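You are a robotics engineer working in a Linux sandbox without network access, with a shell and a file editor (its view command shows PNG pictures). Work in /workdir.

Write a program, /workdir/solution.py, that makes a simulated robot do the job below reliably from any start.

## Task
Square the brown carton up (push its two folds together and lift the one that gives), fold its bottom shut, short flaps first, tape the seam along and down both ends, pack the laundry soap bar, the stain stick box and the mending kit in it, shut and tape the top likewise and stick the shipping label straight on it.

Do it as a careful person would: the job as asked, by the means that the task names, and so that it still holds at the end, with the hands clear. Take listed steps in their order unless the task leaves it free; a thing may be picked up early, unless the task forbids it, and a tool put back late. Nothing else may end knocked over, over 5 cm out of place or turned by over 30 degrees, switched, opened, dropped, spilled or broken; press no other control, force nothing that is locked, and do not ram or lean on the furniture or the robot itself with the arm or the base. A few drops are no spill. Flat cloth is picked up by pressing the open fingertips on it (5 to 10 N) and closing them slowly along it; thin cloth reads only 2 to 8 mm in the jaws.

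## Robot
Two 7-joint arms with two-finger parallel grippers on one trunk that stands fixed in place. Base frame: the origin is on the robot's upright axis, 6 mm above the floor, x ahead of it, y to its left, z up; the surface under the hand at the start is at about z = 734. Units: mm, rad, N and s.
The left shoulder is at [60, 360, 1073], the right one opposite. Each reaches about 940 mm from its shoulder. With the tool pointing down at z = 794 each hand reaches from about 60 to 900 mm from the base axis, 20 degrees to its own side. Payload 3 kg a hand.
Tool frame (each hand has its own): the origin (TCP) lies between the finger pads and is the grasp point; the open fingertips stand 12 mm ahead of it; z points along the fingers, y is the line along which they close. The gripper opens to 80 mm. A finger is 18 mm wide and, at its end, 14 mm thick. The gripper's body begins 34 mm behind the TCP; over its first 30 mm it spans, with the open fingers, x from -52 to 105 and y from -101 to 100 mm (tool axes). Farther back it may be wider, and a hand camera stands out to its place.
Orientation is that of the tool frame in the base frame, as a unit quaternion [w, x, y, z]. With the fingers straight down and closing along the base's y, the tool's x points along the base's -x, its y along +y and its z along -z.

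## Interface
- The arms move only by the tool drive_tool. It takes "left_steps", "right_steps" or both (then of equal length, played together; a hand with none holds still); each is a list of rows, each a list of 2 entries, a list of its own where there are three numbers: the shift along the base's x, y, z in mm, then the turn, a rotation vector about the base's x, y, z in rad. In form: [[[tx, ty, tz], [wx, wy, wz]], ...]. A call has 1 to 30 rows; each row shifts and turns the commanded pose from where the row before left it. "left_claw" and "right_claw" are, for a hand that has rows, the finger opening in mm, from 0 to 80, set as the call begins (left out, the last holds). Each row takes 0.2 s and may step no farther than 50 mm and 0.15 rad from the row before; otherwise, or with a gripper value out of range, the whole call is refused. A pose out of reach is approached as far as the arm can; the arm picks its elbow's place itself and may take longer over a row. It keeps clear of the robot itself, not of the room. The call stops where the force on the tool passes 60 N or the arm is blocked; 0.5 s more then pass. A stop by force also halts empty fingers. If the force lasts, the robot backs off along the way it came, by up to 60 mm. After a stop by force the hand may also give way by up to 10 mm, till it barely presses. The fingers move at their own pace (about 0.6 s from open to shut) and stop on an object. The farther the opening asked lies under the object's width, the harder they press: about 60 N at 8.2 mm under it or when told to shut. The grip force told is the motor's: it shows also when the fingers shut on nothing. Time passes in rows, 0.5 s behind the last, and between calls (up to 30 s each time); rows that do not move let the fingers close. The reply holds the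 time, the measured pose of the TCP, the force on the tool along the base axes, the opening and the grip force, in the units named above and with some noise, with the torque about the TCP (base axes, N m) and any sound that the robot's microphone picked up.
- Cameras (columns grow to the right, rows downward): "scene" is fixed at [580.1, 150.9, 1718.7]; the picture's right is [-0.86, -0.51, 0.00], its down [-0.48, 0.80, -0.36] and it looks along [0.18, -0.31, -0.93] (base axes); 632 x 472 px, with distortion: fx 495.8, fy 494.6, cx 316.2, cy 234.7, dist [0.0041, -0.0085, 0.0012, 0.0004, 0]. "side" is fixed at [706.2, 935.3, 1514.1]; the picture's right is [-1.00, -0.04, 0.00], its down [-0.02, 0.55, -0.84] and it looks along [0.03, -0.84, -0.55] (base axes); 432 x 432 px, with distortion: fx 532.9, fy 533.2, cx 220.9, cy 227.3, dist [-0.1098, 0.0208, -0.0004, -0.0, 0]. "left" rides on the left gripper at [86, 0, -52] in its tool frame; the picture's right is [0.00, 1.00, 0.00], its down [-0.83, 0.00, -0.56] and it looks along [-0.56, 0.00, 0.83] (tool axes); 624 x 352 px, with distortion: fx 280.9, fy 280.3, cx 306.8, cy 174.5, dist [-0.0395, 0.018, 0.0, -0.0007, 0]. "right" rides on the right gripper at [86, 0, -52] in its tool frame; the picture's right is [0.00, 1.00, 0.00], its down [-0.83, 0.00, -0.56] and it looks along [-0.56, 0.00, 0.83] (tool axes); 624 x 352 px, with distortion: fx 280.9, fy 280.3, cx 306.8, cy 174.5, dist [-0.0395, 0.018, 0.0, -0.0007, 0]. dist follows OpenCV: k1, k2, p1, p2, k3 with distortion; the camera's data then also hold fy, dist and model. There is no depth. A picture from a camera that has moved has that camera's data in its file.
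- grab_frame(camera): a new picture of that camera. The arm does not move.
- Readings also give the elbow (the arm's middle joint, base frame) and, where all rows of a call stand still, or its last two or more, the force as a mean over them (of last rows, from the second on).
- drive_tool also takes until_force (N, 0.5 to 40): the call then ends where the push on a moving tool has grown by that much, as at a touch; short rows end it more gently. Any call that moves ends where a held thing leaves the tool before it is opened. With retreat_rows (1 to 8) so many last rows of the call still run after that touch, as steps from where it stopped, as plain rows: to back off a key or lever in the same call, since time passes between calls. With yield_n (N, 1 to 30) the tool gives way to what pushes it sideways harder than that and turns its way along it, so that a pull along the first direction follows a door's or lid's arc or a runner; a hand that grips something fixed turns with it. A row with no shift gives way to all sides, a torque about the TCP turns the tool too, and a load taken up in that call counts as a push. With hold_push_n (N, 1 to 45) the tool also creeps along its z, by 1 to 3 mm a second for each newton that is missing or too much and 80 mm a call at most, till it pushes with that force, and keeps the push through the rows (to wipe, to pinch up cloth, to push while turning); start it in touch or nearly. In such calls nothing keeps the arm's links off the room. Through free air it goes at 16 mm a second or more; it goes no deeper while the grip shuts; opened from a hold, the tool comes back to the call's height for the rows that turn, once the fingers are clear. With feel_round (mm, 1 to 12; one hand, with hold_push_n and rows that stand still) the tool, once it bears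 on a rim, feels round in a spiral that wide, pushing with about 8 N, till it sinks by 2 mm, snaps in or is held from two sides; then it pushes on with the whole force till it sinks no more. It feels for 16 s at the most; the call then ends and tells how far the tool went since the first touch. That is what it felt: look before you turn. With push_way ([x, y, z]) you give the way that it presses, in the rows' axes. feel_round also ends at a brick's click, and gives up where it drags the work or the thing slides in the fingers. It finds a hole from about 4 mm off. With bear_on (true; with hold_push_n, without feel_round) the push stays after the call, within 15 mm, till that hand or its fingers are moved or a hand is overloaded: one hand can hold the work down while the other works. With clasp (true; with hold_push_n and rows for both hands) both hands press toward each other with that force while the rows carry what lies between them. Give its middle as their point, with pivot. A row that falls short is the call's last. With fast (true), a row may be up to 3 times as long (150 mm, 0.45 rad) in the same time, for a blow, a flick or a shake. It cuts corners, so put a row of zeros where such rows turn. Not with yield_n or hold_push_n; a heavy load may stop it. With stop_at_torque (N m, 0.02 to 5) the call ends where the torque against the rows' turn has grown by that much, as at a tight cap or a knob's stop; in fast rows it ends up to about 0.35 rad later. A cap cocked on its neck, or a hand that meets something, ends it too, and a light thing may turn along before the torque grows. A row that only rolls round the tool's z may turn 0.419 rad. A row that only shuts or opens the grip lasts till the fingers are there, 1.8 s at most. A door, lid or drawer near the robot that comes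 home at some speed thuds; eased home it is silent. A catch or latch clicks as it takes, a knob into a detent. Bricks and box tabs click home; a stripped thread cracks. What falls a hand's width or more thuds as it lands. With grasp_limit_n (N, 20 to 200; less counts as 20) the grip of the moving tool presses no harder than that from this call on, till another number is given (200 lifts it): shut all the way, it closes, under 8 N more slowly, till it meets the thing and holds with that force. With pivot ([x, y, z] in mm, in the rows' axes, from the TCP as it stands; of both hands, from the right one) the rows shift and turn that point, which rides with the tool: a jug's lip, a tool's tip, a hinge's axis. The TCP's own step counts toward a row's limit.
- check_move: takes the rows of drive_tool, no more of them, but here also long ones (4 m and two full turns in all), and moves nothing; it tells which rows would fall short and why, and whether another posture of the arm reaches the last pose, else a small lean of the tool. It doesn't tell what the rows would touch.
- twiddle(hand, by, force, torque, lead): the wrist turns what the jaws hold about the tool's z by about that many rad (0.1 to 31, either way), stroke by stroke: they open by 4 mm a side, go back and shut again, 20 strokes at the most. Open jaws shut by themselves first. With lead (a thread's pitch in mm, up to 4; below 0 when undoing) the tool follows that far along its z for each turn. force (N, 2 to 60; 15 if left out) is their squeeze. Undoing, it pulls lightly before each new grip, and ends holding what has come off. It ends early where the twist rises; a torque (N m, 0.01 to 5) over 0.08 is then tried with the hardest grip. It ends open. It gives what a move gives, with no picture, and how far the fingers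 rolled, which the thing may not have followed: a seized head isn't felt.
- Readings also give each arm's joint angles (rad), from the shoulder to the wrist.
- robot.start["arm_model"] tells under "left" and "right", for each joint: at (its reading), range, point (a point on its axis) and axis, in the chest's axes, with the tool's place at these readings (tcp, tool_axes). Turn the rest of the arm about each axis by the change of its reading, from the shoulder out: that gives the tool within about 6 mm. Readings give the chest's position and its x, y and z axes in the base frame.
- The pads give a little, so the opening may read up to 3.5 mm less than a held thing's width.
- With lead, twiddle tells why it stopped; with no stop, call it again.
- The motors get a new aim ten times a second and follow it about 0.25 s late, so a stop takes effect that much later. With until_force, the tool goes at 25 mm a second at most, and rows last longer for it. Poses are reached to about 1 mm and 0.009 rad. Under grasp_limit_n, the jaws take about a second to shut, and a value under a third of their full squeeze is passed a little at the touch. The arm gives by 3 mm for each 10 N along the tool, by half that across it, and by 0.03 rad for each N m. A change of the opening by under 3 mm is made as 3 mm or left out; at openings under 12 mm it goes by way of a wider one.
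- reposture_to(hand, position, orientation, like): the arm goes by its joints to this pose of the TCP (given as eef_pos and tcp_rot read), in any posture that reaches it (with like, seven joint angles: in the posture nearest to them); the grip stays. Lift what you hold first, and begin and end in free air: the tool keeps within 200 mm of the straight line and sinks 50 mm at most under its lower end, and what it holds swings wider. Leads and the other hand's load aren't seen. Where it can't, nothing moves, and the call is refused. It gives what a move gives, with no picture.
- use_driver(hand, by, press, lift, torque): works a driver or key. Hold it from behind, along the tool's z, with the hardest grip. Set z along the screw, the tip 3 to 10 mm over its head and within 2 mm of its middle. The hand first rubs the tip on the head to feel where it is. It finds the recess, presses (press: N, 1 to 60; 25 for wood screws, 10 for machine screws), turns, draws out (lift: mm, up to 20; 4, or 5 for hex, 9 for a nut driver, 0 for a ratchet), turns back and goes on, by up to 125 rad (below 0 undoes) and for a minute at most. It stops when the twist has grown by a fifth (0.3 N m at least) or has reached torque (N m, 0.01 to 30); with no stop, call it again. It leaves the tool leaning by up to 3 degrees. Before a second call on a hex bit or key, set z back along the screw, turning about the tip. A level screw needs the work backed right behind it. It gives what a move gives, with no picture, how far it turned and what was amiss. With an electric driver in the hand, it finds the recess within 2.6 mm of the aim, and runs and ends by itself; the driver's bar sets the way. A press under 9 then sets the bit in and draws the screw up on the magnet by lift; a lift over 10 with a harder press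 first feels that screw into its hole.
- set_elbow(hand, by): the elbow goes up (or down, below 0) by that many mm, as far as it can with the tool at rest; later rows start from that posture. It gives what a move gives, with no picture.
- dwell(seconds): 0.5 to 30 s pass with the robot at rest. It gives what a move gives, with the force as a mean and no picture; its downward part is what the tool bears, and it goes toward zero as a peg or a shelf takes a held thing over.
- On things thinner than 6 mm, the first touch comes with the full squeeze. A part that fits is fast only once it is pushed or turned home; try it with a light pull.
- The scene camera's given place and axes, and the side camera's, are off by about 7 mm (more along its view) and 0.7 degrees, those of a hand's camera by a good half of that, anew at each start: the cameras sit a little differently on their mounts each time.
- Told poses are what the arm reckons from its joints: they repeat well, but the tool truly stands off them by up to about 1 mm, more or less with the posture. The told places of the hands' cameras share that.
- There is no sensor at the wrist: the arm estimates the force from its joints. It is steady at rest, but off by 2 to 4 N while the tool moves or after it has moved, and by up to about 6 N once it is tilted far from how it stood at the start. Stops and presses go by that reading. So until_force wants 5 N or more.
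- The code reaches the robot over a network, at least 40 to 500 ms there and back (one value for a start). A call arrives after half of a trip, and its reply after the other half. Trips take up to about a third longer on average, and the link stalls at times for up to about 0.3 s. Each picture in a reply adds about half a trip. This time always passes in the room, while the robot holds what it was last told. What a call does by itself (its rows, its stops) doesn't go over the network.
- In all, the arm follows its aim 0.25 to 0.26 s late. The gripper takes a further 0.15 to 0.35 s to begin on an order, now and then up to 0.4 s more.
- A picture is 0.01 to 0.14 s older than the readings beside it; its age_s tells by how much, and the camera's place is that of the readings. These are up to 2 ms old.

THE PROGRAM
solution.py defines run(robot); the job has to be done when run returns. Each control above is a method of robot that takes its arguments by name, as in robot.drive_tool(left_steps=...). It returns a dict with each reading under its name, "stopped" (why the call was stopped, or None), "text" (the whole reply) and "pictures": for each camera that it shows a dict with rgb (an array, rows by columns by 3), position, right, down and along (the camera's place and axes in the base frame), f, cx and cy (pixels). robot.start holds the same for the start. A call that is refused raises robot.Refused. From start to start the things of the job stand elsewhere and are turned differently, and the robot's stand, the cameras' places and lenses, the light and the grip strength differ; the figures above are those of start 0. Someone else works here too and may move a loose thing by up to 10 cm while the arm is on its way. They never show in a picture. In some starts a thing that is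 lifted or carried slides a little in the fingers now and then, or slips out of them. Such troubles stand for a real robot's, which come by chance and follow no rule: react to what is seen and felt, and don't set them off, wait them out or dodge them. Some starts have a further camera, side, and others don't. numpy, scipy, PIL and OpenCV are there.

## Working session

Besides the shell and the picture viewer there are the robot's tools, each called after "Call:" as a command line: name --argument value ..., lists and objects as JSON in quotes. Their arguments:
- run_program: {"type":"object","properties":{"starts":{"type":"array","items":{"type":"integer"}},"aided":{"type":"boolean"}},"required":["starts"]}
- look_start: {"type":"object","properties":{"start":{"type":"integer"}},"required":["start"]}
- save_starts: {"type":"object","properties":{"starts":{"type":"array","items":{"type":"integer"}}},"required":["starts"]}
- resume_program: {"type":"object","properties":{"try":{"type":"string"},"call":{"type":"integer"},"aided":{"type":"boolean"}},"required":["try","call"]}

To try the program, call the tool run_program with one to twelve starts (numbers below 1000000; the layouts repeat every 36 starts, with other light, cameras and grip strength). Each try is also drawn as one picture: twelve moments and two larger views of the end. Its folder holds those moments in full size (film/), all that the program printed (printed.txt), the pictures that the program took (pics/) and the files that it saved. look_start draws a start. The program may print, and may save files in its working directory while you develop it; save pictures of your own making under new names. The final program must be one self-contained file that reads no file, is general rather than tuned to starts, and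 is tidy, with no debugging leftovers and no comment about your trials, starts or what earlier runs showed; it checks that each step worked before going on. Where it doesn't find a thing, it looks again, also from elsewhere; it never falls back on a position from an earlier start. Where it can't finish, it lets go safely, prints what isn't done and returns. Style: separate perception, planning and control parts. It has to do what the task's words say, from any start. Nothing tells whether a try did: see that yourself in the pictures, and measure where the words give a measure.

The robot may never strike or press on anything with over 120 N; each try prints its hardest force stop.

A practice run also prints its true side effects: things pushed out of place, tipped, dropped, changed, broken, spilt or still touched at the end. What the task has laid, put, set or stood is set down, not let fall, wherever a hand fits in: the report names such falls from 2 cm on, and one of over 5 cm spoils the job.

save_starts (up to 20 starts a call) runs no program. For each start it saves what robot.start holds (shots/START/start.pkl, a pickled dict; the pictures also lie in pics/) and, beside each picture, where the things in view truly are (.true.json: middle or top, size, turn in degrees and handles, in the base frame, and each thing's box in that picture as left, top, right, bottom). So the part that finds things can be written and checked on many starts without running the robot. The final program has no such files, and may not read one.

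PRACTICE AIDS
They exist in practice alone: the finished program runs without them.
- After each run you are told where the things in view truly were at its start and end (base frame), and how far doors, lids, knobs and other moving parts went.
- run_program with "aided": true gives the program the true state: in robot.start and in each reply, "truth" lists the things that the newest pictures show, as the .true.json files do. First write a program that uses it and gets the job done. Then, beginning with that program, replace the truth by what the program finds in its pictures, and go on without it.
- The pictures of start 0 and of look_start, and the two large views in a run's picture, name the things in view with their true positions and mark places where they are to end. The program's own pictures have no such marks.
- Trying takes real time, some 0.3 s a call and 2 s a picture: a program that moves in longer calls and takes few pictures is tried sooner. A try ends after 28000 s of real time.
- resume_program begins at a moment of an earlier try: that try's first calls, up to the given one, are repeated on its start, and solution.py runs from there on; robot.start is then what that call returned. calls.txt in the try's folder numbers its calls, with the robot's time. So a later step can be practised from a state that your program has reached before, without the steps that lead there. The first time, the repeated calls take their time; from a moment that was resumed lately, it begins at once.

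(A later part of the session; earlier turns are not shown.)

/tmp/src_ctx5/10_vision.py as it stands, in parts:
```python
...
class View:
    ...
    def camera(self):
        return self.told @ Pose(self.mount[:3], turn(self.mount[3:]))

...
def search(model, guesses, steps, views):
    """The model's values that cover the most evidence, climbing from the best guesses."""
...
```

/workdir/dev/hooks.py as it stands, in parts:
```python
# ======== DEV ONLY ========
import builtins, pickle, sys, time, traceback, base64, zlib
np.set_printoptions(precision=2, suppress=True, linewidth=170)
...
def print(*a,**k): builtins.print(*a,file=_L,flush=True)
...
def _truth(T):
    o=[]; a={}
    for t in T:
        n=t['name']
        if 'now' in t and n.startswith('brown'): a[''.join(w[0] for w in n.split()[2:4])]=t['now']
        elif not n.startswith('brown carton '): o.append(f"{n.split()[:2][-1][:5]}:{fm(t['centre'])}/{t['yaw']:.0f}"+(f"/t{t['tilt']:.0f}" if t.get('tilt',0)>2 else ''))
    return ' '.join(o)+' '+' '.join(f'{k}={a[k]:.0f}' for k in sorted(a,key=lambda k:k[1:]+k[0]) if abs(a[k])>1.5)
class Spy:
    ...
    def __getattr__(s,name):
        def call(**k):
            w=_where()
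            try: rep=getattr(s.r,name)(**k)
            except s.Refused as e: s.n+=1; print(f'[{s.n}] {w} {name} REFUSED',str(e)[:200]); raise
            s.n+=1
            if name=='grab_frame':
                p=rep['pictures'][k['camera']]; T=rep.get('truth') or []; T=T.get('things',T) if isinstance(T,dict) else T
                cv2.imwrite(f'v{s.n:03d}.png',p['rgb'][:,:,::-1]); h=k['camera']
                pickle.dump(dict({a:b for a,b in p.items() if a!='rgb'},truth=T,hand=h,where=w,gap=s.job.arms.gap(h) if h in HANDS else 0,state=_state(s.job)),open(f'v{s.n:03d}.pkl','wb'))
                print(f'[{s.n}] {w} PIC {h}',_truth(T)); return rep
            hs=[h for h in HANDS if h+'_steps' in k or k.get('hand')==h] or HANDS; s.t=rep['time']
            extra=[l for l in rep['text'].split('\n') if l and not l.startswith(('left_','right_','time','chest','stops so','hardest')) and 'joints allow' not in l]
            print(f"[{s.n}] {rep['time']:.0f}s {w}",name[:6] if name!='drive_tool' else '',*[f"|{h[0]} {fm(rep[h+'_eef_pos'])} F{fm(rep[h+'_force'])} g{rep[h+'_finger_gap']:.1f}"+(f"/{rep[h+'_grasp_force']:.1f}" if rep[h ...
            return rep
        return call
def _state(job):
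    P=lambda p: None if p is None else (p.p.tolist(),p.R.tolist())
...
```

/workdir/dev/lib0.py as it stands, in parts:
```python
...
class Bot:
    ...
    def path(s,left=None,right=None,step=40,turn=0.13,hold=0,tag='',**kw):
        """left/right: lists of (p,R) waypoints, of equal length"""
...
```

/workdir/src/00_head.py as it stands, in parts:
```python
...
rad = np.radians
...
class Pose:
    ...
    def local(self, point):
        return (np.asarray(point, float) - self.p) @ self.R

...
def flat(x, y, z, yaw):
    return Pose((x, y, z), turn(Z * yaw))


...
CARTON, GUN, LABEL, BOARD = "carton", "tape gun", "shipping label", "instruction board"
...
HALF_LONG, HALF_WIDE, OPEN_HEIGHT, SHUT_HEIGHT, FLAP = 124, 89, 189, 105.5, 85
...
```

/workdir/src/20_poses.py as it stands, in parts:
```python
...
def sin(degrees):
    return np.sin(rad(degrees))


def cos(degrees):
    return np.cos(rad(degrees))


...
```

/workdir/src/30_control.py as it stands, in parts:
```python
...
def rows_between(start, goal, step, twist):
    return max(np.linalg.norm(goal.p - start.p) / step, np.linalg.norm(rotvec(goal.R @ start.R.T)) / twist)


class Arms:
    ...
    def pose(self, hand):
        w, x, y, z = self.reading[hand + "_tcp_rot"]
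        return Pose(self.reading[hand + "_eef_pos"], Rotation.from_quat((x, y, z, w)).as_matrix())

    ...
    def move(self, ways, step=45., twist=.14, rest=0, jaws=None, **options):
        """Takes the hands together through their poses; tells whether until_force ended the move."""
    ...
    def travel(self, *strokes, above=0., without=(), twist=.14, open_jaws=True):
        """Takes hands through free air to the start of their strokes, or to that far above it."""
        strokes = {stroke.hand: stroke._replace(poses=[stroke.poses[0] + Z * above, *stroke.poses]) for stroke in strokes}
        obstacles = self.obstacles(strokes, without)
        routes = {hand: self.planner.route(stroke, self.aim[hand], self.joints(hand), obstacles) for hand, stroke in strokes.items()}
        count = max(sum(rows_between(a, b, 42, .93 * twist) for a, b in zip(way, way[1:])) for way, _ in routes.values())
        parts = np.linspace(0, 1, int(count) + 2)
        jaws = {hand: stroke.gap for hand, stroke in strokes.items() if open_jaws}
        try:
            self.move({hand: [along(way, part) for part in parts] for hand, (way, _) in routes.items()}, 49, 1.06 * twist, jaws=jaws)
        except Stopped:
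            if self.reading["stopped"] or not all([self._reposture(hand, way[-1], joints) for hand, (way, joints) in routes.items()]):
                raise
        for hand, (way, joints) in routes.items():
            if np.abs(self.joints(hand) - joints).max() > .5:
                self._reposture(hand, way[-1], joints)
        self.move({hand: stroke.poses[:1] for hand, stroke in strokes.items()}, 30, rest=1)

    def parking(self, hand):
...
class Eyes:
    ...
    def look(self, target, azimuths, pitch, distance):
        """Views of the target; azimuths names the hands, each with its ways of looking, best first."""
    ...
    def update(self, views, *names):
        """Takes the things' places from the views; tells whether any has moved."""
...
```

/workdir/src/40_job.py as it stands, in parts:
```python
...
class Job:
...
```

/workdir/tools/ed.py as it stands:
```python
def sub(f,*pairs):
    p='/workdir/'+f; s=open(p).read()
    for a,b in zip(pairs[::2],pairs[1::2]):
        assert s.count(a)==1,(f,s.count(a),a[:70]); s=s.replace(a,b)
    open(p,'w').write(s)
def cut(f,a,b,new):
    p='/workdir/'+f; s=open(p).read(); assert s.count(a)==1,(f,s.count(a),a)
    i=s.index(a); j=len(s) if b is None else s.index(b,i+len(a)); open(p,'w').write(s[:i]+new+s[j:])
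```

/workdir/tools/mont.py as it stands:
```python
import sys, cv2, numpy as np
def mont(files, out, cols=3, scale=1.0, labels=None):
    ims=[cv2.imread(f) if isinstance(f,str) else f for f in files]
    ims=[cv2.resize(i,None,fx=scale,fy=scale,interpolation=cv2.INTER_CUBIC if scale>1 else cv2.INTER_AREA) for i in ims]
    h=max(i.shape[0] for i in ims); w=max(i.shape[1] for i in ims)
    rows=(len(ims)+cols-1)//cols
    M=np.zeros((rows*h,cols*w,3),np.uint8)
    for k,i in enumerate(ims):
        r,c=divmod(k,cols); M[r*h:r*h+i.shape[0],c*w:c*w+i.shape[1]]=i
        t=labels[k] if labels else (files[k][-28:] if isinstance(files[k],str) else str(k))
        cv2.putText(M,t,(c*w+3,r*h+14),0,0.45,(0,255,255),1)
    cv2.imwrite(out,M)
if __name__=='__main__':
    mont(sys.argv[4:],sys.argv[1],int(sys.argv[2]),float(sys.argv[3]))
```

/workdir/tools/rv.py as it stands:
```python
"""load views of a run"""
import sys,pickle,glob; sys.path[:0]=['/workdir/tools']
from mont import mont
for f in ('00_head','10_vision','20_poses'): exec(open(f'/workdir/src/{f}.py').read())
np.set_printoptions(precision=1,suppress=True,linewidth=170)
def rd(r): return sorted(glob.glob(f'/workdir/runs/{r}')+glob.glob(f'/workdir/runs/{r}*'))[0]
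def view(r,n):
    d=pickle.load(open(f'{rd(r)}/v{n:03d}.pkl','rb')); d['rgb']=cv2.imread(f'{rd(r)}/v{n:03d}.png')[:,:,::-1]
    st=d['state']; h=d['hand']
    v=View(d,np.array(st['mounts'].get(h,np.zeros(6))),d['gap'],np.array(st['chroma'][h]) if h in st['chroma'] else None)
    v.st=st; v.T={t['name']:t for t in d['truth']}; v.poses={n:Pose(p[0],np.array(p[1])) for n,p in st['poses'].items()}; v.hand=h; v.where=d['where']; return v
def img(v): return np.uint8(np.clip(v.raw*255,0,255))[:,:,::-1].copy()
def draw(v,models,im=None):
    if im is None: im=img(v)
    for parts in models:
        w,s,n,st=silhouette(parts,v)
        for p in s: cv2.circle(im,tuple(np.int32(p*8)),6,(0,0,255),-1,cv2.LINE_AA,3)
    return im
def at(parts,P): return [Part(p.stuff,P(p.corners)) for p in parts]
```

View /workdir/runs/048_start5/film.png

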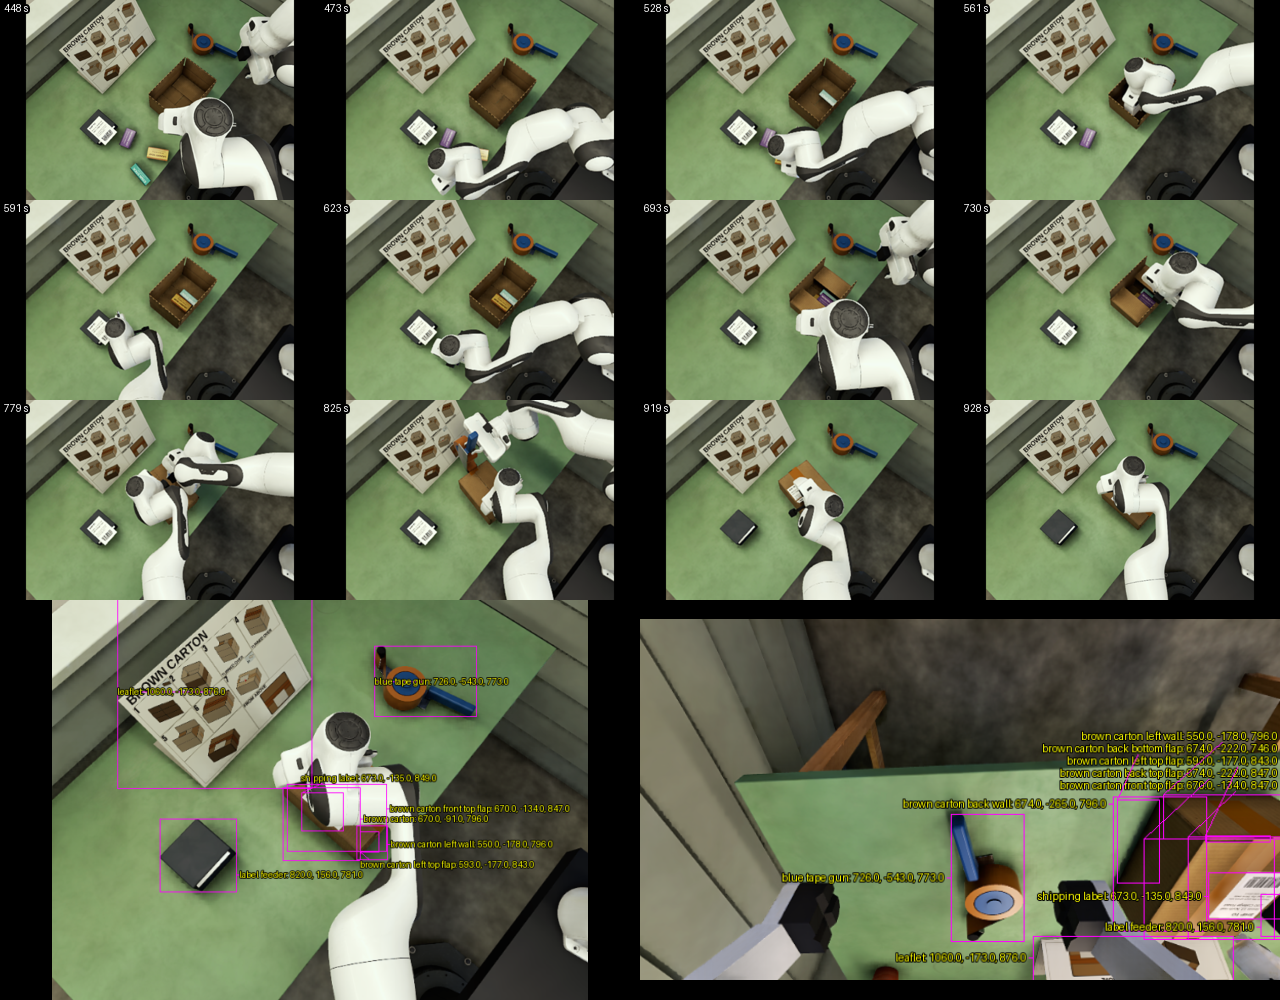

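```bash
cd /workdir && N=200 ./lg 048 "STEP 8" | grep -v "travel  *|\|travel<\|jaws" | sed 's/ bb=90//; s/ fb=90//; s/ lb=90//; s/ rb=90//; s/ bw=.*//' | cut -c1-140; tail -22 runs/048_start5/log.txt | grep "^\[\|AIM" | cut -c1-400
```

```text
=== STEP 8 fold the top's short flaps call 287 real 208s cpu 5s
[290] 676s fold_short_flaps  |l 627,-8,913 F-1,-2,-1 g79.7 |r 659,-410,913 F-1,-2,1
[291] 681s fold_short_flaps  |l 627,-70,824 F-1,-2,6/1.0 |r 660,-349,824 F0,1,7
[292] 685s wait<fold_short_flaps dwell |l 627,-69,823 F-0,-2,5 |r 660,-349,824 F1,1,6/0.8
[293] 687s fold_short_flaps  |l 627,-72,890 F-2,0,1 g79.7 |r 659,-346,890 F-1,-0,-0
[294] 689s fold_short_flaps  |l 627,-71,980 F-1,-1,-1 g79.7 |r 658,-347,981 F0,-1,1
[297] snap<look PIC left carto:729,-207,796/-89/t90 lt=88 rt=85
[298] snap<look PIC right carto:729,-207,796/-89/t90 lt=88 rt=85
     fit_standing -> (643.2,-210.7,90.4 -1.52 [0.41 0.78]) 
     short_flap_angle -> 90 
     short_flap_angle -> 87 
[301] 700s fold_short_flaps  |r 659,-412,913 F-1,-3,2
[302] 704s fold_short_flaps  |r 659,-355,820 F-0,1,6
[303] 715s wait<fold_short_flaps dwell |l 518,-59,1106 F-0,-2,-1 g79.7 |r 659,-355,820 F-0,1,6
[304] 717s fold_short_flaps  |r 659,-348,890 F-0,-1,0
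[305] 719s fold_short_flaps  |r 658,-347,979 F1,-1,0
[308] snap<look PIC left carto:731,-216,796/-91/t90 lt=88 rt=91
[309] snap<look PIC right carto:731,-216,796/-91/t90 lt=88 rt=91
     fit_standing -> (645.6,-218.0,89.2 -1.47 [0.37 1.11]) 
     short_flap_angle -> 90 
     short_flap_angle -> 93 
=== STEP 9 fold the top's long flaps call 309 real 268s cpu 6s
     taping_place -> 705.6,-188.0,-10.0 
[312] 733s swing_to |r 559,-218,918 F-0,-2,1 g50.0
[314] 742s swing_to |r 691,-274,918 F-2,-3,0 g3.4/26.6
[316] 746s swing_to |r 692,-274,978 F-1,-3,1 g40.3
[319] snap<look PIC left carto:717,-102,796/-10/t90 lt=88 rt=91
[320] snap<look PIC right carto:717,-102,796/-10/t90 lt=88 rt=91
     fit_standing -> (705.2,-189.0,-9.6 -1.61 [-0.41 -1.15]) 
[323] 761s fold_long_flaps  |l 718,-119,916 F2,6,0 g59.8 |r 695,-259,915 F-2,-8,4 g59.9
[324] 764s fold_long_flaps  |l 711,-154,864 F1,-4,5 g59.8 |r 701,-224,863 F-0,-2,12 g59.9
[325] 779s wait<fold_long_flaps dwell |l 711,-154,864 F0,-4,5 g59.8 |r 701,-224,863 F-0,-2,12 g59.9
[326] 781s fold_long_flaps  |l 720,-98,913 F-1,-2,-0 g59.8 |r 691,-280,912 F0,1,2 g59.9
[327] 782s fold_long_flaps  |l 720,-98,972 F-2,0,0 g59.8 |r 691,-280,972 F-1,-2,0 g59.9
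[330] snap<look PIC left carto:715,-102,796/-10/t90 bt=53 ft=53 lt=89 rt=91
[331] snap<look PIC right carto:715,-102,796/-10/t90 bt=53 ft=53 lt=89 rt=91
     fit_standing -> (703.8,-188.3,-9.6 -1.42 [54.81 54.35]) 
=== STEP 10 tape the top call 331 real 341s cpu 9s
[334] 794s tape  |l 620,-174,875 F-2,0,8 g79.4
[335] 797s tape  |l 620,-174,861 F-3,3,18 g78.7
[338] snap<take_gun PIC right carto:716,-102,796/-10/t90 bt=90 ft=90 lt=90 rt=91
     track tape gun -> 721.5,-545.2,13.2 
[339] 804s take_gun |r 687,-574,772 F1,-2,1 g56.0
[341] snap<take_gun PIC right carto:716,-102,796/-10/t90 bt=90 ft=90 lt=90 rt=91
[342] 807s take_gun |r 686,-574,861 F0,-2,-3 g22.0/52.9
[345] snap<tape PIC right carto:716,-102,796/-10/t90 bt=90 ft=90 lt=90 rt=91
[346] 818s roll |r 882,-219,973 F2,2,-2 g22.0/53.4
[347] 825s roll |r 828,-210,1038 F5,1,-0 g22.0/52.7 heard: rip, snap, rip, rip, rip
[348] 831s roll |r 744,-195,1039 F5,-1,11 g22.0/52.5 heard: rip
[349] 835s tape  |l 715,-119,885 F-2,-2,-0 g59.8
[350] 837s tape  |l 715,-119,864 F-6,0,17 g59.6
[351] 844s roll |r 497,-152,1019 F3,-1,6 g22.0/52.9 heard: rip, rip, rip, rip, rip
[352] 845s roll |r 497,-152,1019 F3,-1,6 g22.0/53.8
[353] 852s roll |r 447,-144,934 F-4,0,0 g22.1/52.4 heard: rip, rip
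[354] 854s roll |r 442,-144,916 F-5,1,1 g22.1/53.2 heard: snap, rip
[355] 857s roll |r 488,-151,953 F-9,2,0 g22.1/52.7 heard: rip, snap
[356] 860s roll |r 463,-148,973 F2,0,-2 g22.1/52.6
[357] 864s roll |r 482,-354,1080 F1,-0,-2 g22.1/52.9
[360] 872s put_gun |r 688,-570,781 F1,-1,-3 g22.0/52.5
[361] 873s put_gun |r 688,-570,773 F-2,-2,4 g22.0/53.3
[363] 877s put_gun |r 687,-570,860 F0,-1,-2 g56.0
[364] 878s tape  |l 715,-119,915 F-1,-1,-1 g59.8
[367] snap<look PIC left carto:716,-101,796/-9/t90 bt=90 ft=90 lt=90 rt=91
[368] snap<look PIC right carto:716,-101,796/-9/t90 bt=90 ft=90 lt=90 rt=91
     fit_standing -> (705.3,-187.7,-9.3 -1.62 []) 
=== STEP 11 stick the label on call 368 real 527s cpu 10s
[373] snap<look PIC left carto:716,-101,796/-9/t90 bt=90 ft=90 lt=90 rt=91 lw=88 rw=88
     find shipping label -> 792.0,154.4,3.0 
     labelling -> (left 0) 
[376] 902s stick_label  |l 744,153,831 F-0,-0,-2 g23.9
[378] 909s stick_label  |l 724,152,920 F1,-0,-0 g0.2/52.9
[381] snap<stick_label PIC left carto:716,-101,796/-9/t90 bt=90 ft=90 lt=90 rt=91
[382] 919s stick_label  |l 677,-138,878 F2,0,12 g0.2/52.7
[384] 923s stick_label  |l 664,-136,892 F0,-0,0 g14.2
[385] 925s stick_label  |l 664,-135,942 F-1,0,-0 g14.2
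[387] _reposture<travel reposture_to REFUSED it found no way there; nothing moved
FAILED step 11 call 387: Stopped a hand fell short of its goal
<run_path>.Stopped: a hand fell short of its goal

[381] snap<stick_label PIC left carto:716,-101,796/-9/t90 soap:686,-204,766/83/t5 stick:731,-224,768/81/t10 kit:696,-224,799/-98 label:728,-148,911/-99/t47 bb=90 fb=90 lb=90 bt=90 ft=90 lt=90 rt=91 bw=92 lw=88 rw=88
[382] 919s stick_label  |l 677,-138,878 F2,0,12 g0.2/52.7
[383] 921s jaws<stick_label  |l 677,-138,878 F2,-0,-0 g14.2
[384] 923s stick_label  |l 664,-136,892 F0,-0,0 g14.2
[385] 925s stick_label  |l 664,-135,942 F-1,0,-0 g14.2
[386] 928s travel<stick_label  |l 723,-145,905 F0,-1,-2 g24.1 q0.7,1.3,0.1,0.4,-0.3,1.3,0.2 left hand out of reach, approached as far as the arm can: row 11 (row 11: the arm is stretched; short by 9.0 mm and 0.122 rad)
[387] _reposture<travel reposture_to REFUSED it found no way there; nothing moved
AIM {'left': (array([ 723. , -145. ,  905.1]), array([ 0.65,  1.31,  0.12,  0.42, -0.26,  1.29,  0.17])), 'right': (array([ 380.  , -600.  , 1074.35]), array([-0.44, -0.45, -0.18,  2.52, -0.1 ,  1.07, -0.57]))}
```

```bash
cd /workdir && python3 tools/mont.py /tmp/m.png 3 0.66 $(for n in 177 191 194 222 229 232 258 279 282 202 237 287; do echo runs/048_start5/v$n.png; done)
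```

```text
(no output)
```

View /tmp/m.png

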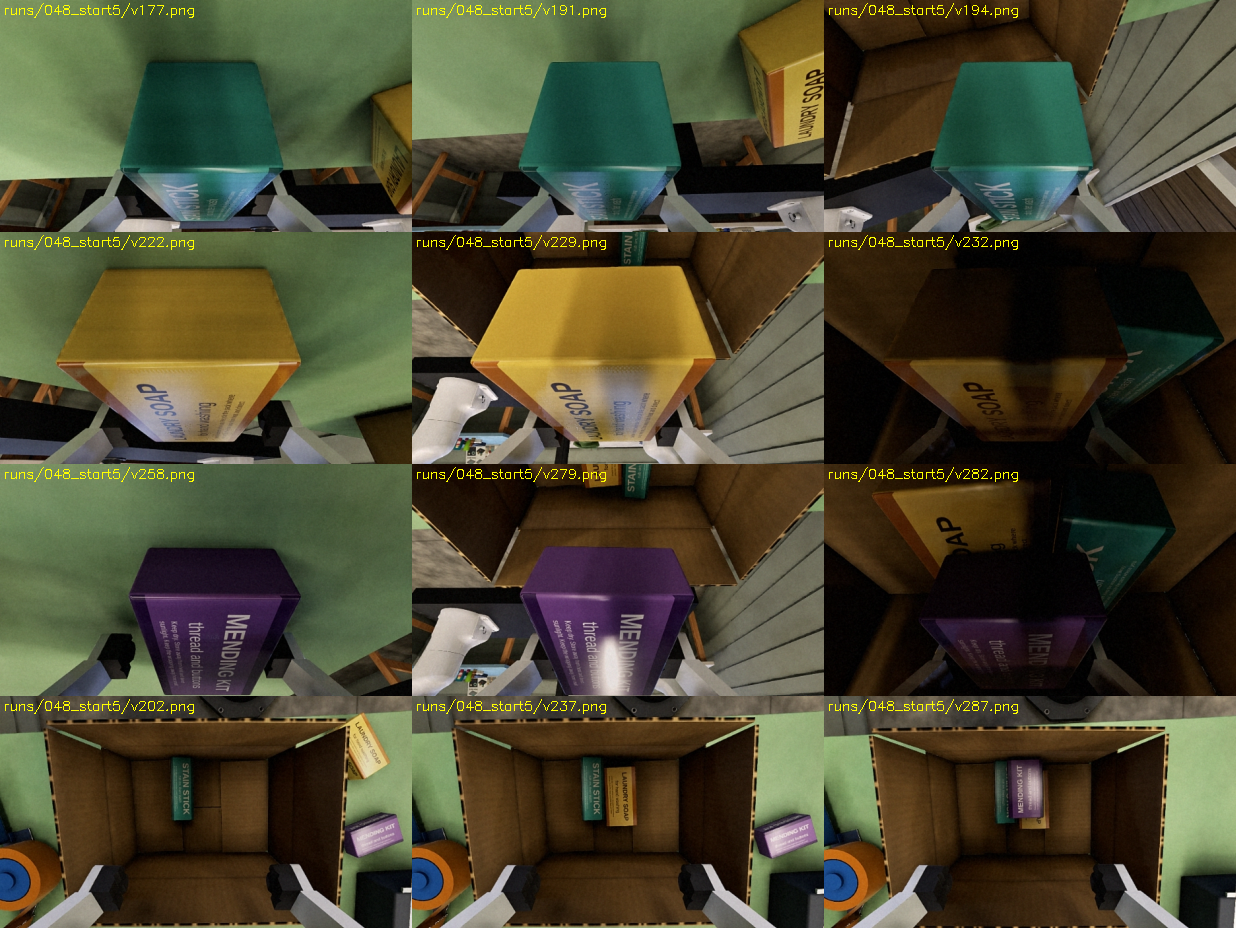

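```bash
cd /workdir && ls runs/048_start5/film runs/048_start5/pics | tail -24 | tr '\n' ' '; python3 - <<'EOF'
import cv2,glob,numpy as np
f=sorted(glob.glob('/workdir/runs/048_start5/film/*'))
ims=[cv2.resize(cv2.imread(x)[90:330,200:500],None,fx=2,fy=2,interpolation=cv2.INTER_CUBIC) for x in f if '919' in x or '928' in x]
top=np.hstack(ims[:2])
b=np.hstack([cv2.resize(cv2.imread(f'/workdir/runs/048_start5/v{n}.png'),(600,338)) for n in (367,381)])
cv2.imwrite('/tmp/m.png',np.vstack([top,b]))
EOF
grep "^\[38[0-7]\|^\[379" runs/048_start5/log.txt | cut -c1-150
```

```text
352_right.json 352_right.png 363_left.json 363_left.png 364_right.json 364_right.png 375_left.json 375_left.png 376_right.json 376_right.png 383_right.json 383_right.png 386_right.json 386_right.png 390_right.json 390_right.png 414_left.json 414_left.png 415_right.json 415_right.png 420_left.json 420_left.png 428_left.json 428_left.png [379] 912s travel<stick_label  |l 691,-141,971 F0,-0,1 g0.2/52.9 q0.9,0.7,-0.3,1.5,-1.2,0.3,0.1
[380] 913s travel<stick_label  |l 692,-141,948 F0,1,0 g0.2/53.1 q0.9,0.8,-0.4,1.5,-1.3,0.3,0.2
[381] snap<stick_label PIC left carto:716,-101,796/-9/t90 soap:686,-204,766/83/t5 stick:731,-224,768/81/t10 kit:696,-224,799/-98 label:728,-148,911/-9
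[382] 919s stick_label  |l 677,-138,878 F2,0,12 g0.2/52.7
[383] 921s jaws<stick_label  |l 677,-138,878 F2,-0,-0 g14.2
[384] 923s stick_label  |l 664,-136,892 F0,-0,0 g14.2
[385] 925s stick_label  |l 664,-135,942 F-1,0,-0 g14.2
[386] 928s travel<stick_label  |l 723,-145,905 F0,-1,-2 g24.1 q0.7,1.3,0.1,0.4,-0.3,1.3,0.2 left hand out of reach, approached as far as the arm can: 
[387] _reposture<travel reposture_to REFUSED it found no way there; nothing moved
```

View /tmp/m.png

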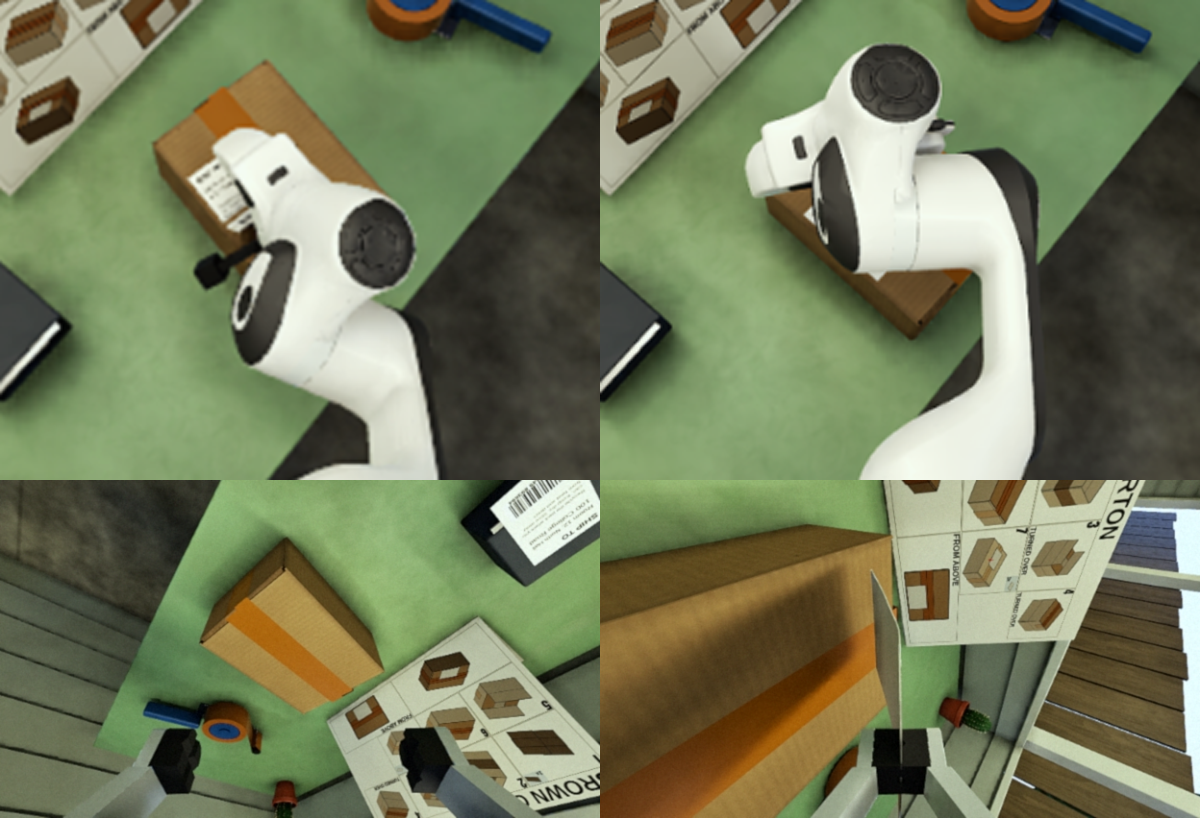

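```bash
cd /workdir && grep -h "heard" runs/038_start5/log.txt | sed 's/ q[-0-9.,]*//g' | cut -c1-150; PYTHONPATH=tools python3 - <<'EOF'
from ed import *
sub('dev/hooks.py','''for e in extra])
            return rep''','''for e in extra])
            if globals().get('WATCH') and re.search(WATCH,w):
                T=s.r.grab_frame(camera='scene').get('truth') or []; s.n+=1; print('      T',_truth(T.get('things',T) if isinstance(T,dict) else T))
            return rep''','import builtins,','import re, builtins,')
sub('build','''    if 'extra' in a:''','''    s+=f"WATCH={a.get('watch')!r}\\n"
    if 'extra' in a:''')
sub('src/30_control.py','''        self.move({hand: stroke.poses[:1] for hand, stroke in strokes.items()}, 30, rest=1)
''','''        goals = {hand: stroke.poses[:1] for hand, stroke in strokes.items()}
        self.move(goals, 30, rest=2)
        astray = {hand: self.pose(hand) for hand in goals if rows_between(self.pose(hand), self.aim[hand], 2, .02) > 1}
        if astray:
            self.aim.update(astray)
            self.move(goals, rest=1)
''')
EOF
cat > dev/x4.py <<'EOF'
_sl=Job.stick_label
def _x(self):
    c=self.carton
    for s,az,pitch,d in ((-1,(0,20,-20),35,230),(1,(110,120,100,135),45,260)):
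        self.eyes.look(c(s*124,0,70),{'right':az},pitch,d)
    _sl(self)
Job.stick_label=_x
EOF
./build from=048:11 extra=dev/x4.py watch=stick_label
```

```text
[118] 320s roll<tape  |r 731,-195,1119 F4,2,-0 g22.0/52.8 heard: rip
[119] 325s roll<tape  |r 647,-209,1121 F4,2,11 g22.0/52.7 heard: rip
[122] 338s roll<tape  |r 400,-254,1101 F2,3,10 g22.0/53.4 heard: rip, rip, rip, rip, rip
[124] 346s roll<tape  |r 352,-263,1017 F-4,1,-0 g22.0/52.6 heard: rip, rip, rip
[126] 352s roll<tape  |r 393,-256,1036 F-7,-0,1 g22.0/53.2 heard: snap
resume 048_start5 call 368
```

Call:
resume_program --try "048_start5" --call 368 --aided true

```text
start 5: the program ran to its end; ended at 947 s after 40 calls; force stops 0; side effects: none; picture: runs/049_start5/film.png
truly, at the start (base frame, mm): brown carton middle [677.0, -107.0, 746.0], turned -87.0 degrees; laundry soap bar middle [543.0, 58.0, 761.0], turned 34.0 degrees; brown carton inside top [633.0, -109.0, 832.0], turned -87.0 degrees; stain stick box middle [539.0, 174.0, 762.0], turned -4.0 degrees; mending kit middle [695.0, 101.0, 758.0], turned 112.0 degrees; shipping label middle [794.0, 155.0, 819.0], turned -87.0 degrees; brown carton back bottom flap middle [592.0, -281.0, 755.0], turned to 0.0 degrees (shut 90.0, open 0.0); brown carton right bottom flap middle [598.0, -316.0, 749.0], turned to -0.0 degrees (shut 90.0, open 0.0); brown carton back wall middle [686.0, -276.0, 755.0], turned to 178.0 degrees (shut 90.0, open 0.0); brown carton front bottom flap middle [583.0, -111.0, 746.0], turned to 0.0 degrees (shut 90.0, open 0.0); brown carton left bottom flap middle [586.0, -76.0, 752.0], turned to 0.0 degrees (shut 90.0, open 0.0); brown carton right wall middle [687.0, -312.0, 749.0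], turned to 2.0 degrees (shut 90.0, open 0.0); brown carton left wall middle [675.0, -71.0, 752.0], turned to 2.0 degrees (shut 90.0, open 0.0); brown carton back top flap middle [779.0, -272.0, 755.0], turned to 0.0 degrees (shut 90.0, open 0.0); label feeder middle [820.0, 156.0, 781.0], turned -87.0 degrees; brown carton right top flap middle [777.0, -307.0, 749.0], turned to -0.0 degrees (shut 90.0, open 0.0)
truly, at the end (base frame, mm): brown carton middle [670.0, -92.0, 796.0], turned 0.0 degrees; laundry soap bar middle [656.0, -199.0, 766.0], turned 91.0 degrees; stain stick box middle [704.0, -212.0, 768.0], turned 90.0 degrees; shipping label middle [673.0, -136.0, 849.0], turned -91.0 degrees; brown carton right top flap middle [751.0, -181.0, 842.0], turned to 91.3 degrees (shut 90.0, open 0.0); brown carton front top flap middle [670.0, -136.0, 847.0], turned to 90.3 degrees (shut 90.0, open 0.0); brown carton back top flap middle [674.0, -223.0, 847.0], turned to 90.2 degrees (shut 90.0, open 0.0); brown carton right wall middle [794.0, -180.0, 796.0], turned to 88.4 degrees (shut 90.0, open 0.0); brown carton left top flap middle [593.0, -177.0, 843.0], turned to 90.0 degrees (shut 90.0, open 0.0); brown carton back wall middle [673.0, -266.0, 796.0], turned to 91.6 degrees (shut 90.0, open 0.0); brown carton back bottom flap middle [674.0, -223.0, 746.0], turned to 90.0 degrees (shut 90.0, open 0.0); brown carton left bottom flap middle [593.0, -177.0, 749.0], turned to 89.7 degrees (shut 90.0, open 0.0); brown carton left wall middle [550.0, -178.0, 796.0], turned to 88.4 degrees (shut 90.0, open 0.0); leaflet middle [1060.0, -173.0, 876.0], turned -87.0 degrees; label feeder middle [820.0, 156.0, 781.0], turned -87.0 degrees; blue tape gun middle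 [726.0, -543.0, 773.0], turned 13.0 degrees
truly, parts that move: brown carton back bottom flap turns from 90 (shut) to 0 (open) degrees: 0 at the start, 0 to 90.2 on the way, 90 at the end; brown carton right bottom flap turns from 90 (shut) to 0 (open) degrees: -0 at the start, -0 to 89.9 on the way, 89.7 at the end; brown carton back wall turns from 90 (shut) to 0 (open) degrees: 178 at the start, 91.5 to 178 on the way, 91.6 at the end; brown carton front bottom flap turns from 90 (shut) to 0 (open) degrees: 0 at the start, 0 to 90.2 on the way, 90 at the end; brown carton left bottom flap turns from 90 (shut) to 0 (open) degrees: 0 at the start, 0 to 89.9 on the way, 89.7 at the end; brown carton right wall turns from 90 (shut) to 0 (open) degrees: 2 at the start, 2 to 88.5 on the way, 88.4 at the end; brown carton left wall turns from 90 (shut) to 0 (open) degrees: 2 at the start, 2 to 88.5 on the way, 88.4 at the end; brown carton back top flap turns from 90 (shut) to 0 (open) degrees: 0 at the start, -0.2 to 90.3 on the way, 90.2 at the end
FAILED step 11 call 408: Stopped a hand fell short of its goal sim 947s real 75s
```

```bash
cd /workdir && sed -E 's/ q[-0-9.,]+//g; s/ (soap|stick|kit|feede|tape|leafl):[^ ]*//g; s/ [a-z][btw]=[0-9]*//g' runs/049_start5/log.txt | grep "PIC\|stick_label\|  T" | grep -v File | cut -c1-120 | head -26;  python3 tools/mont.py /tmp/m.png 2 1 $(ls runs/049_start5/v*.png | head -2)
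```

```text
[372] snap<look PIC right carto:716,-101,796/-9/t90 label:794,155,819/-87
[376] snap<look PIC right carto:716,-101,796/-9/t90 label:794,155,819/-87
[382] snap<look PIC left carto:716,-101,796/-9/t90 label:794,155,819/-87
[383] 916s travel<stick_label  |l 696,149,838 F-0,0,0 g23.9 |r 380,-600,1074 F-1,-1,-0 g79.9
      T carto:716,-101,796/-9/t90 label:794,155,819/-87
[385] 917s travel<stick_label  |l 697,149,838 F0,1,1 g23.9 |r 380,-600,1074 F-1,-2,-1 g79.9
      T carto:716,-101,796/-9/t90 label:794,155,819/-87
[387] 919s stick_label<_x  |l 744,150,833 F-1,1,1 g23.9
      T carto:716,-101,796/-9/t90 label:794,155,821/-87
[389] 922s jaws<stick_label  |l 745,151,836 F-0,2,5 g0.2/53.2
      T carto:716,-101,796/-9/t90 label:792,155,837/-87/t30
[391] 927s stick_label<_x  |l 724,150,922 F-1,-0,-0 g0.2/53.0
      T carto:716,-101,796/-9/t90 label:764,154,888/-87/t43
[393] 930s travel<stick_label  |l 691,-143,973 F1,-1,1 g0.2/53.1
      T carto:716,-101,796/-9/t90 label:729,-148,935/-99/t47
[395] 931s travel<stick_label  |l 692,-142,950 F-1,-0,1 g0.2/52.7
      T carto:716,-101,796/-9/t90 label:729,-147,912/-99/t48
[397] snap<stick_label PIC left carto:716,-101,796/-9/t90 label:729,-147,912/-99/t47
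[398] 937s stick_label<_x  |l 676,-140,879 F-0,-0,11 g0.2/52.5
      T carto:716,-102,796/-9/t90 label:721,-146,865/-99
[400] 940s jaws<stick_label  |l 676,-140,878 F0,-1,1 g14.2
      T carto:715,-101,796/-9/t90 label:718,-145,864/-99
[402] 942s stick_label<_x  |l 664,-138,894 F0,-1,-2 g14.2
      T carto:700,-96,796/-6/t90 label:706,-140,872/-96/t35
[404] 943s stick_label<_x  |l 664,-138,945 F-0,-1,-0 g14.2
      T carto:670,-92,796/0/t90 label:673,-136,849/-91
```

View /tmp/m.png

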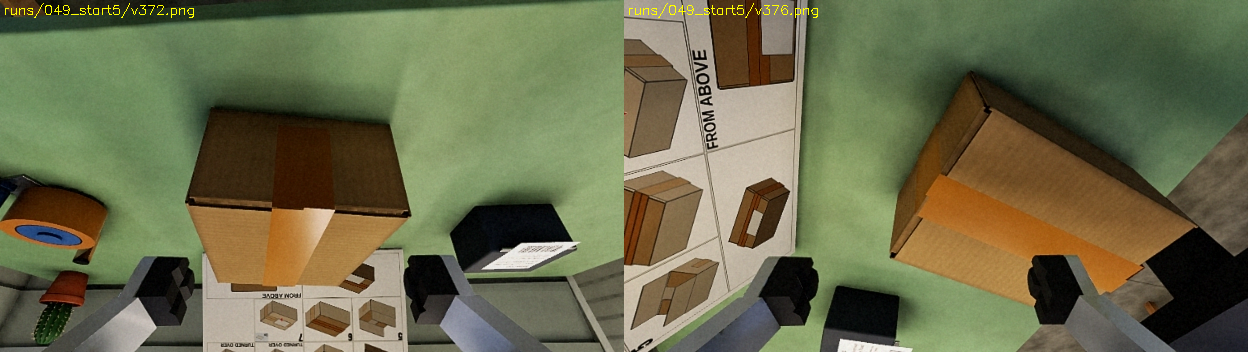

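```bash
cd /workdir && python3 - <<'EOF'
import cv2,numpy as np
def z(f,x0,y0,w,h,s,g=.55):
    a=cv2.imread(f)[y0:y0+h,x0:x0+w]/255.; return cv2.resize(np.uint8(a**g*255),None,fx=s,fy=s,interpolation=cv2.INTER_CUBIC)
a=z('runs/049_start5/v372.png',200,95,200,140,3); b=z('runs/049_start5/v376.png',240,120,200,140,3)
import glob; print([f[-7:-4] for f in sorted(glob.glob('runs/038_start5/v*.png'))])
cv2.imwrite('/tmp/m.png',np.hstack([a,b]))
EOF
grep "STEP\|PIC" runs/038_start5/log.txt | cut -c1-60 | sed -n 8,26p
```

```text
['078', '079', '089', '090', '100', '101', '108', '111', '116', '138', '139', '156', '157', '167', '168', '171', '177', '182', '185', '203', '219', '235', '251', '269', '285', '301', '317', '333', '349', '365', '381']
[101] snap<look PIC right carto:591,-130,880/-170/t90 soap:5
=== STEP 5 tape the bottom call 101 real 96s cpu 5s
[108] snap<take_gun PIC right carto:591,-130,880/-170/t90 so
[111] snap<take_gun PIC right carto:591,-130,880/-170/t90 so
[116] snap<tape PIC right carto:591,-130,880/-170/t90 soap:5
[138] snap<look PIC left carto:591,-128,880/-168/t90 soap:54
[139] snap<look PIC right carto:591,-128,880/-168/t90 soap:5
=== STEP 6 turn the carton over call 139 real 257s cpu 6s
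[156] snap<look PIC left carto:624,-128,796/-11/t90 soap:543
[157] snap<look PIC right carto:624,-128,796/-11/t90 soap:54
[167] snap<look PIC left carto:731,-206,796/-90/t90 soap:543
[168] snap<look PIC right carto:731,-206,796/-90/t90 soap:54
=== STEP 7 pack the goods call 168 real 328s cpu 10s
[171] snap<take_good PIC right carto:731,-206,796/-90/t90 so
[177] snap<stow PIC right carto:731,-206,796/-90/t90 soap:61
[182] snap<stow PIC right carto:733,-207,796/-90/t90 soap:61
[185] snap<take_good PIC right carto:733,-207,796/-90/t90 so
[203] snap<take_good PIC right carto:733,-207,796/-90/t90 so
[219] snap<take_good PIC right carto:733,-207,796/-90/t90 so
```

View /tmp/m.png

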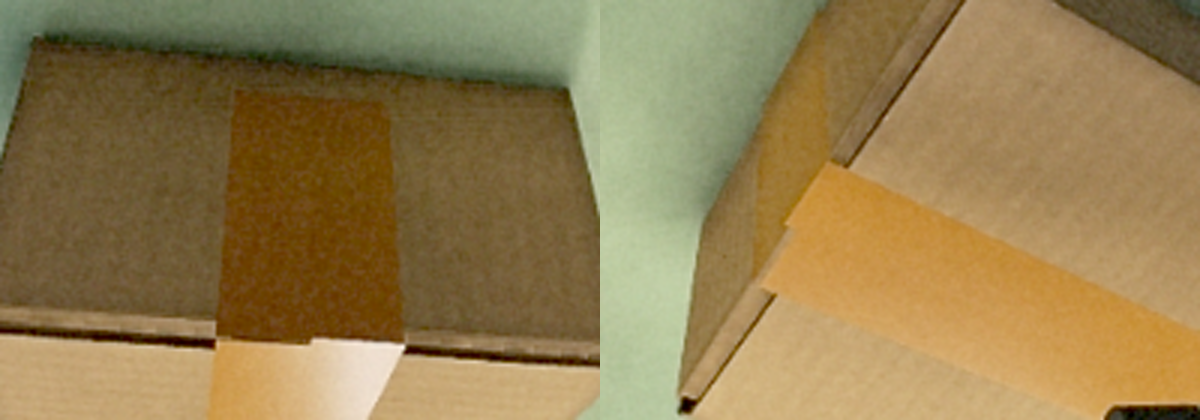

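```bash
cd /workdir && cat > tools/ends.py <<'EOF'
"""ends.py run:n[:h] ... -> rectified visible end walls and top"""
import sys; sys.path[:0]=['/workdir/tools']
from rv import *
def rect(v,C,h):
    out=[]
    for s in (-1,1):
        g=C(np.stack(np.meshgrid([s*124.],np.arange(-95,95,1.),np.arange(h+8,h-112,-1.),indexing='ij'),-1)[0].transpose(1,0,2))
        im=np.uint8(np.clip(v.at(v.raw,g),0,1)**.6*255)[:,:,::-1].copy()
        if s*C.local(v.camera.p)[0]>135:
            d=C.R[:,0]*s; cv2.putText(im,f'{v.n} {np.degrees(np.arctan2(d[1],d[0])):.0f}',(2,12),0,.45,(0,255,255),1); out.append(im)
    return out
ims=[]
for a in sys.argv[1:]:
    r,n,*h=a.split(':'); v=view(r,int(n)); v.n=n; h=float(h[0]) if h else SHUT_HEIGHT
    t=v.T['brown carton']; y=rad(t['yaw']); P=v.poses[CARTON]
    cs=[flat(t['centre'][0]-s*87*np.sin(y),t['centre'][1]+s*87*np.cos(y),v.st['table'],y) for s in (1,-1)]
    ims+=rect(v,min(cs,key=lambda c:np.linalg.norm(c.p-P.p)),h)
while len(ims)%6: ims.append(0*ims[0])
cv2.imwrite('/tmp/m.png',np.vstack([np.hstack(ims[k:k+6]) for k in range(0,len(ims),6)]))
EOF
python3 tools/ends.py 038:138:189 038:139:189 038:156 038:157 038:167 038:168 048:297 048:298 048:319 048:320 048:330 048:331 048:367 048:368 049:372 049:376
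```

```text
(no output)
```

View /tmp/m.png

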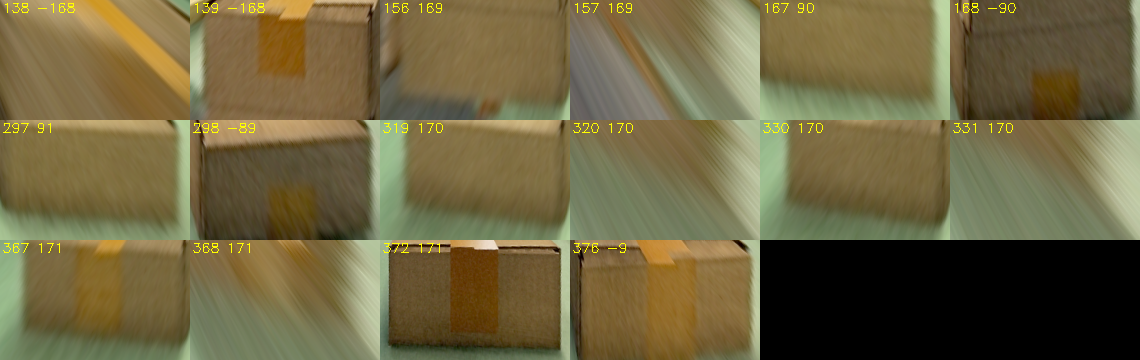

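```bash
cd /workdir && for r in $(grep -l "rip" runs/*/log.txt); do echo "== $r"; grep -h "rip\|snap," $r | grep -v "^ *\(good_\|File\)\|grip" | sed -E 's/ q[-0-9.,]+//g; s/roll<tape//; s/ g2[12][^ ]*//' | cut -c1-110 | head -5; done 2>/dev/null | head -70; python3 tools/mont.py /tmp/m.png 2 1 runs/048_start5/v341.png runs/048_start5/v345.png
```

```text
== runs/018_start2/log.txt
   NOTE ['heard: rip']
   NOTE ['heard: rip']
   NOTE ['heard: rip']
   NOTE ['heard: rip']
   NOTE ['heard: rip']
== runs/019_start2/log.txt
   NOTE ['heard: rip']
   NOTE ['heard: rip, rip']
   NOTE ['heard: rip, rip, rip']
   NOTE ['heard: rip']
   NOTE ['heard: rip']
== runs/020_start2/log.txt
   NOTE ['heard: rip, rip']
   NOTE ['heard: rip']
== runs/033_start2/log.txt
== runs/037_start5/log.txt
[116] 321s   |r 729,-192,1119 F4,1,-2 heard: rip
[117] 327s   |r 644,-207,1121 F4,1,14 heard: rip, rip
[120] 340s   |r 398,-254,1100 F3,3,11 heard: rip, rip, rip, rip
[122] 348s   |r 346,-263,1012 F-1,2,21 g27.7/53.4 heard: rip
[124] 353s   |r 392,-255,1043 F-3,-0,27 g30.4/53.4 heard: rip, rip
== runs/038_start5/log.txt
[118] 320s   |r 731,-195,1119 F4,2,-0 heard: rip
[119] 325s   |r 647,-209,1121 F4,2,11 heard: rip
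[122] 338s   |r 400,-254,1101 F2,3,10 heard: rip, rip, rip, rip, rip
[124] 346s   |r 352,-263,1017 F-4,1,-0 heard: rip, rip, rip
== runs/039_start5/log.txt
== runs/040_start5/log.txt
== runs/041_start5/log.txt
== runs/042_start2/log.txt
== runs/042_start74/log.txt
== runs/048_start5/log.txt
[347] 825s   |r 828,-210,1038 F5,1,-0 heard: rip, snap, rip, rip, rip
[348] 831s   |r 744,-195,1039 F5,-1,11 heard: rip
[351] 844s   |r 497,-152,1019 F3,-1,6 heard: rip, rip, rip, rip, rip
[353] 852s   |r 447,-144,934 F-4,0,0 heard: rip, rip
[354] 854s   |r 442,-144,916 F-5,1,1 heard: snap, rip
```

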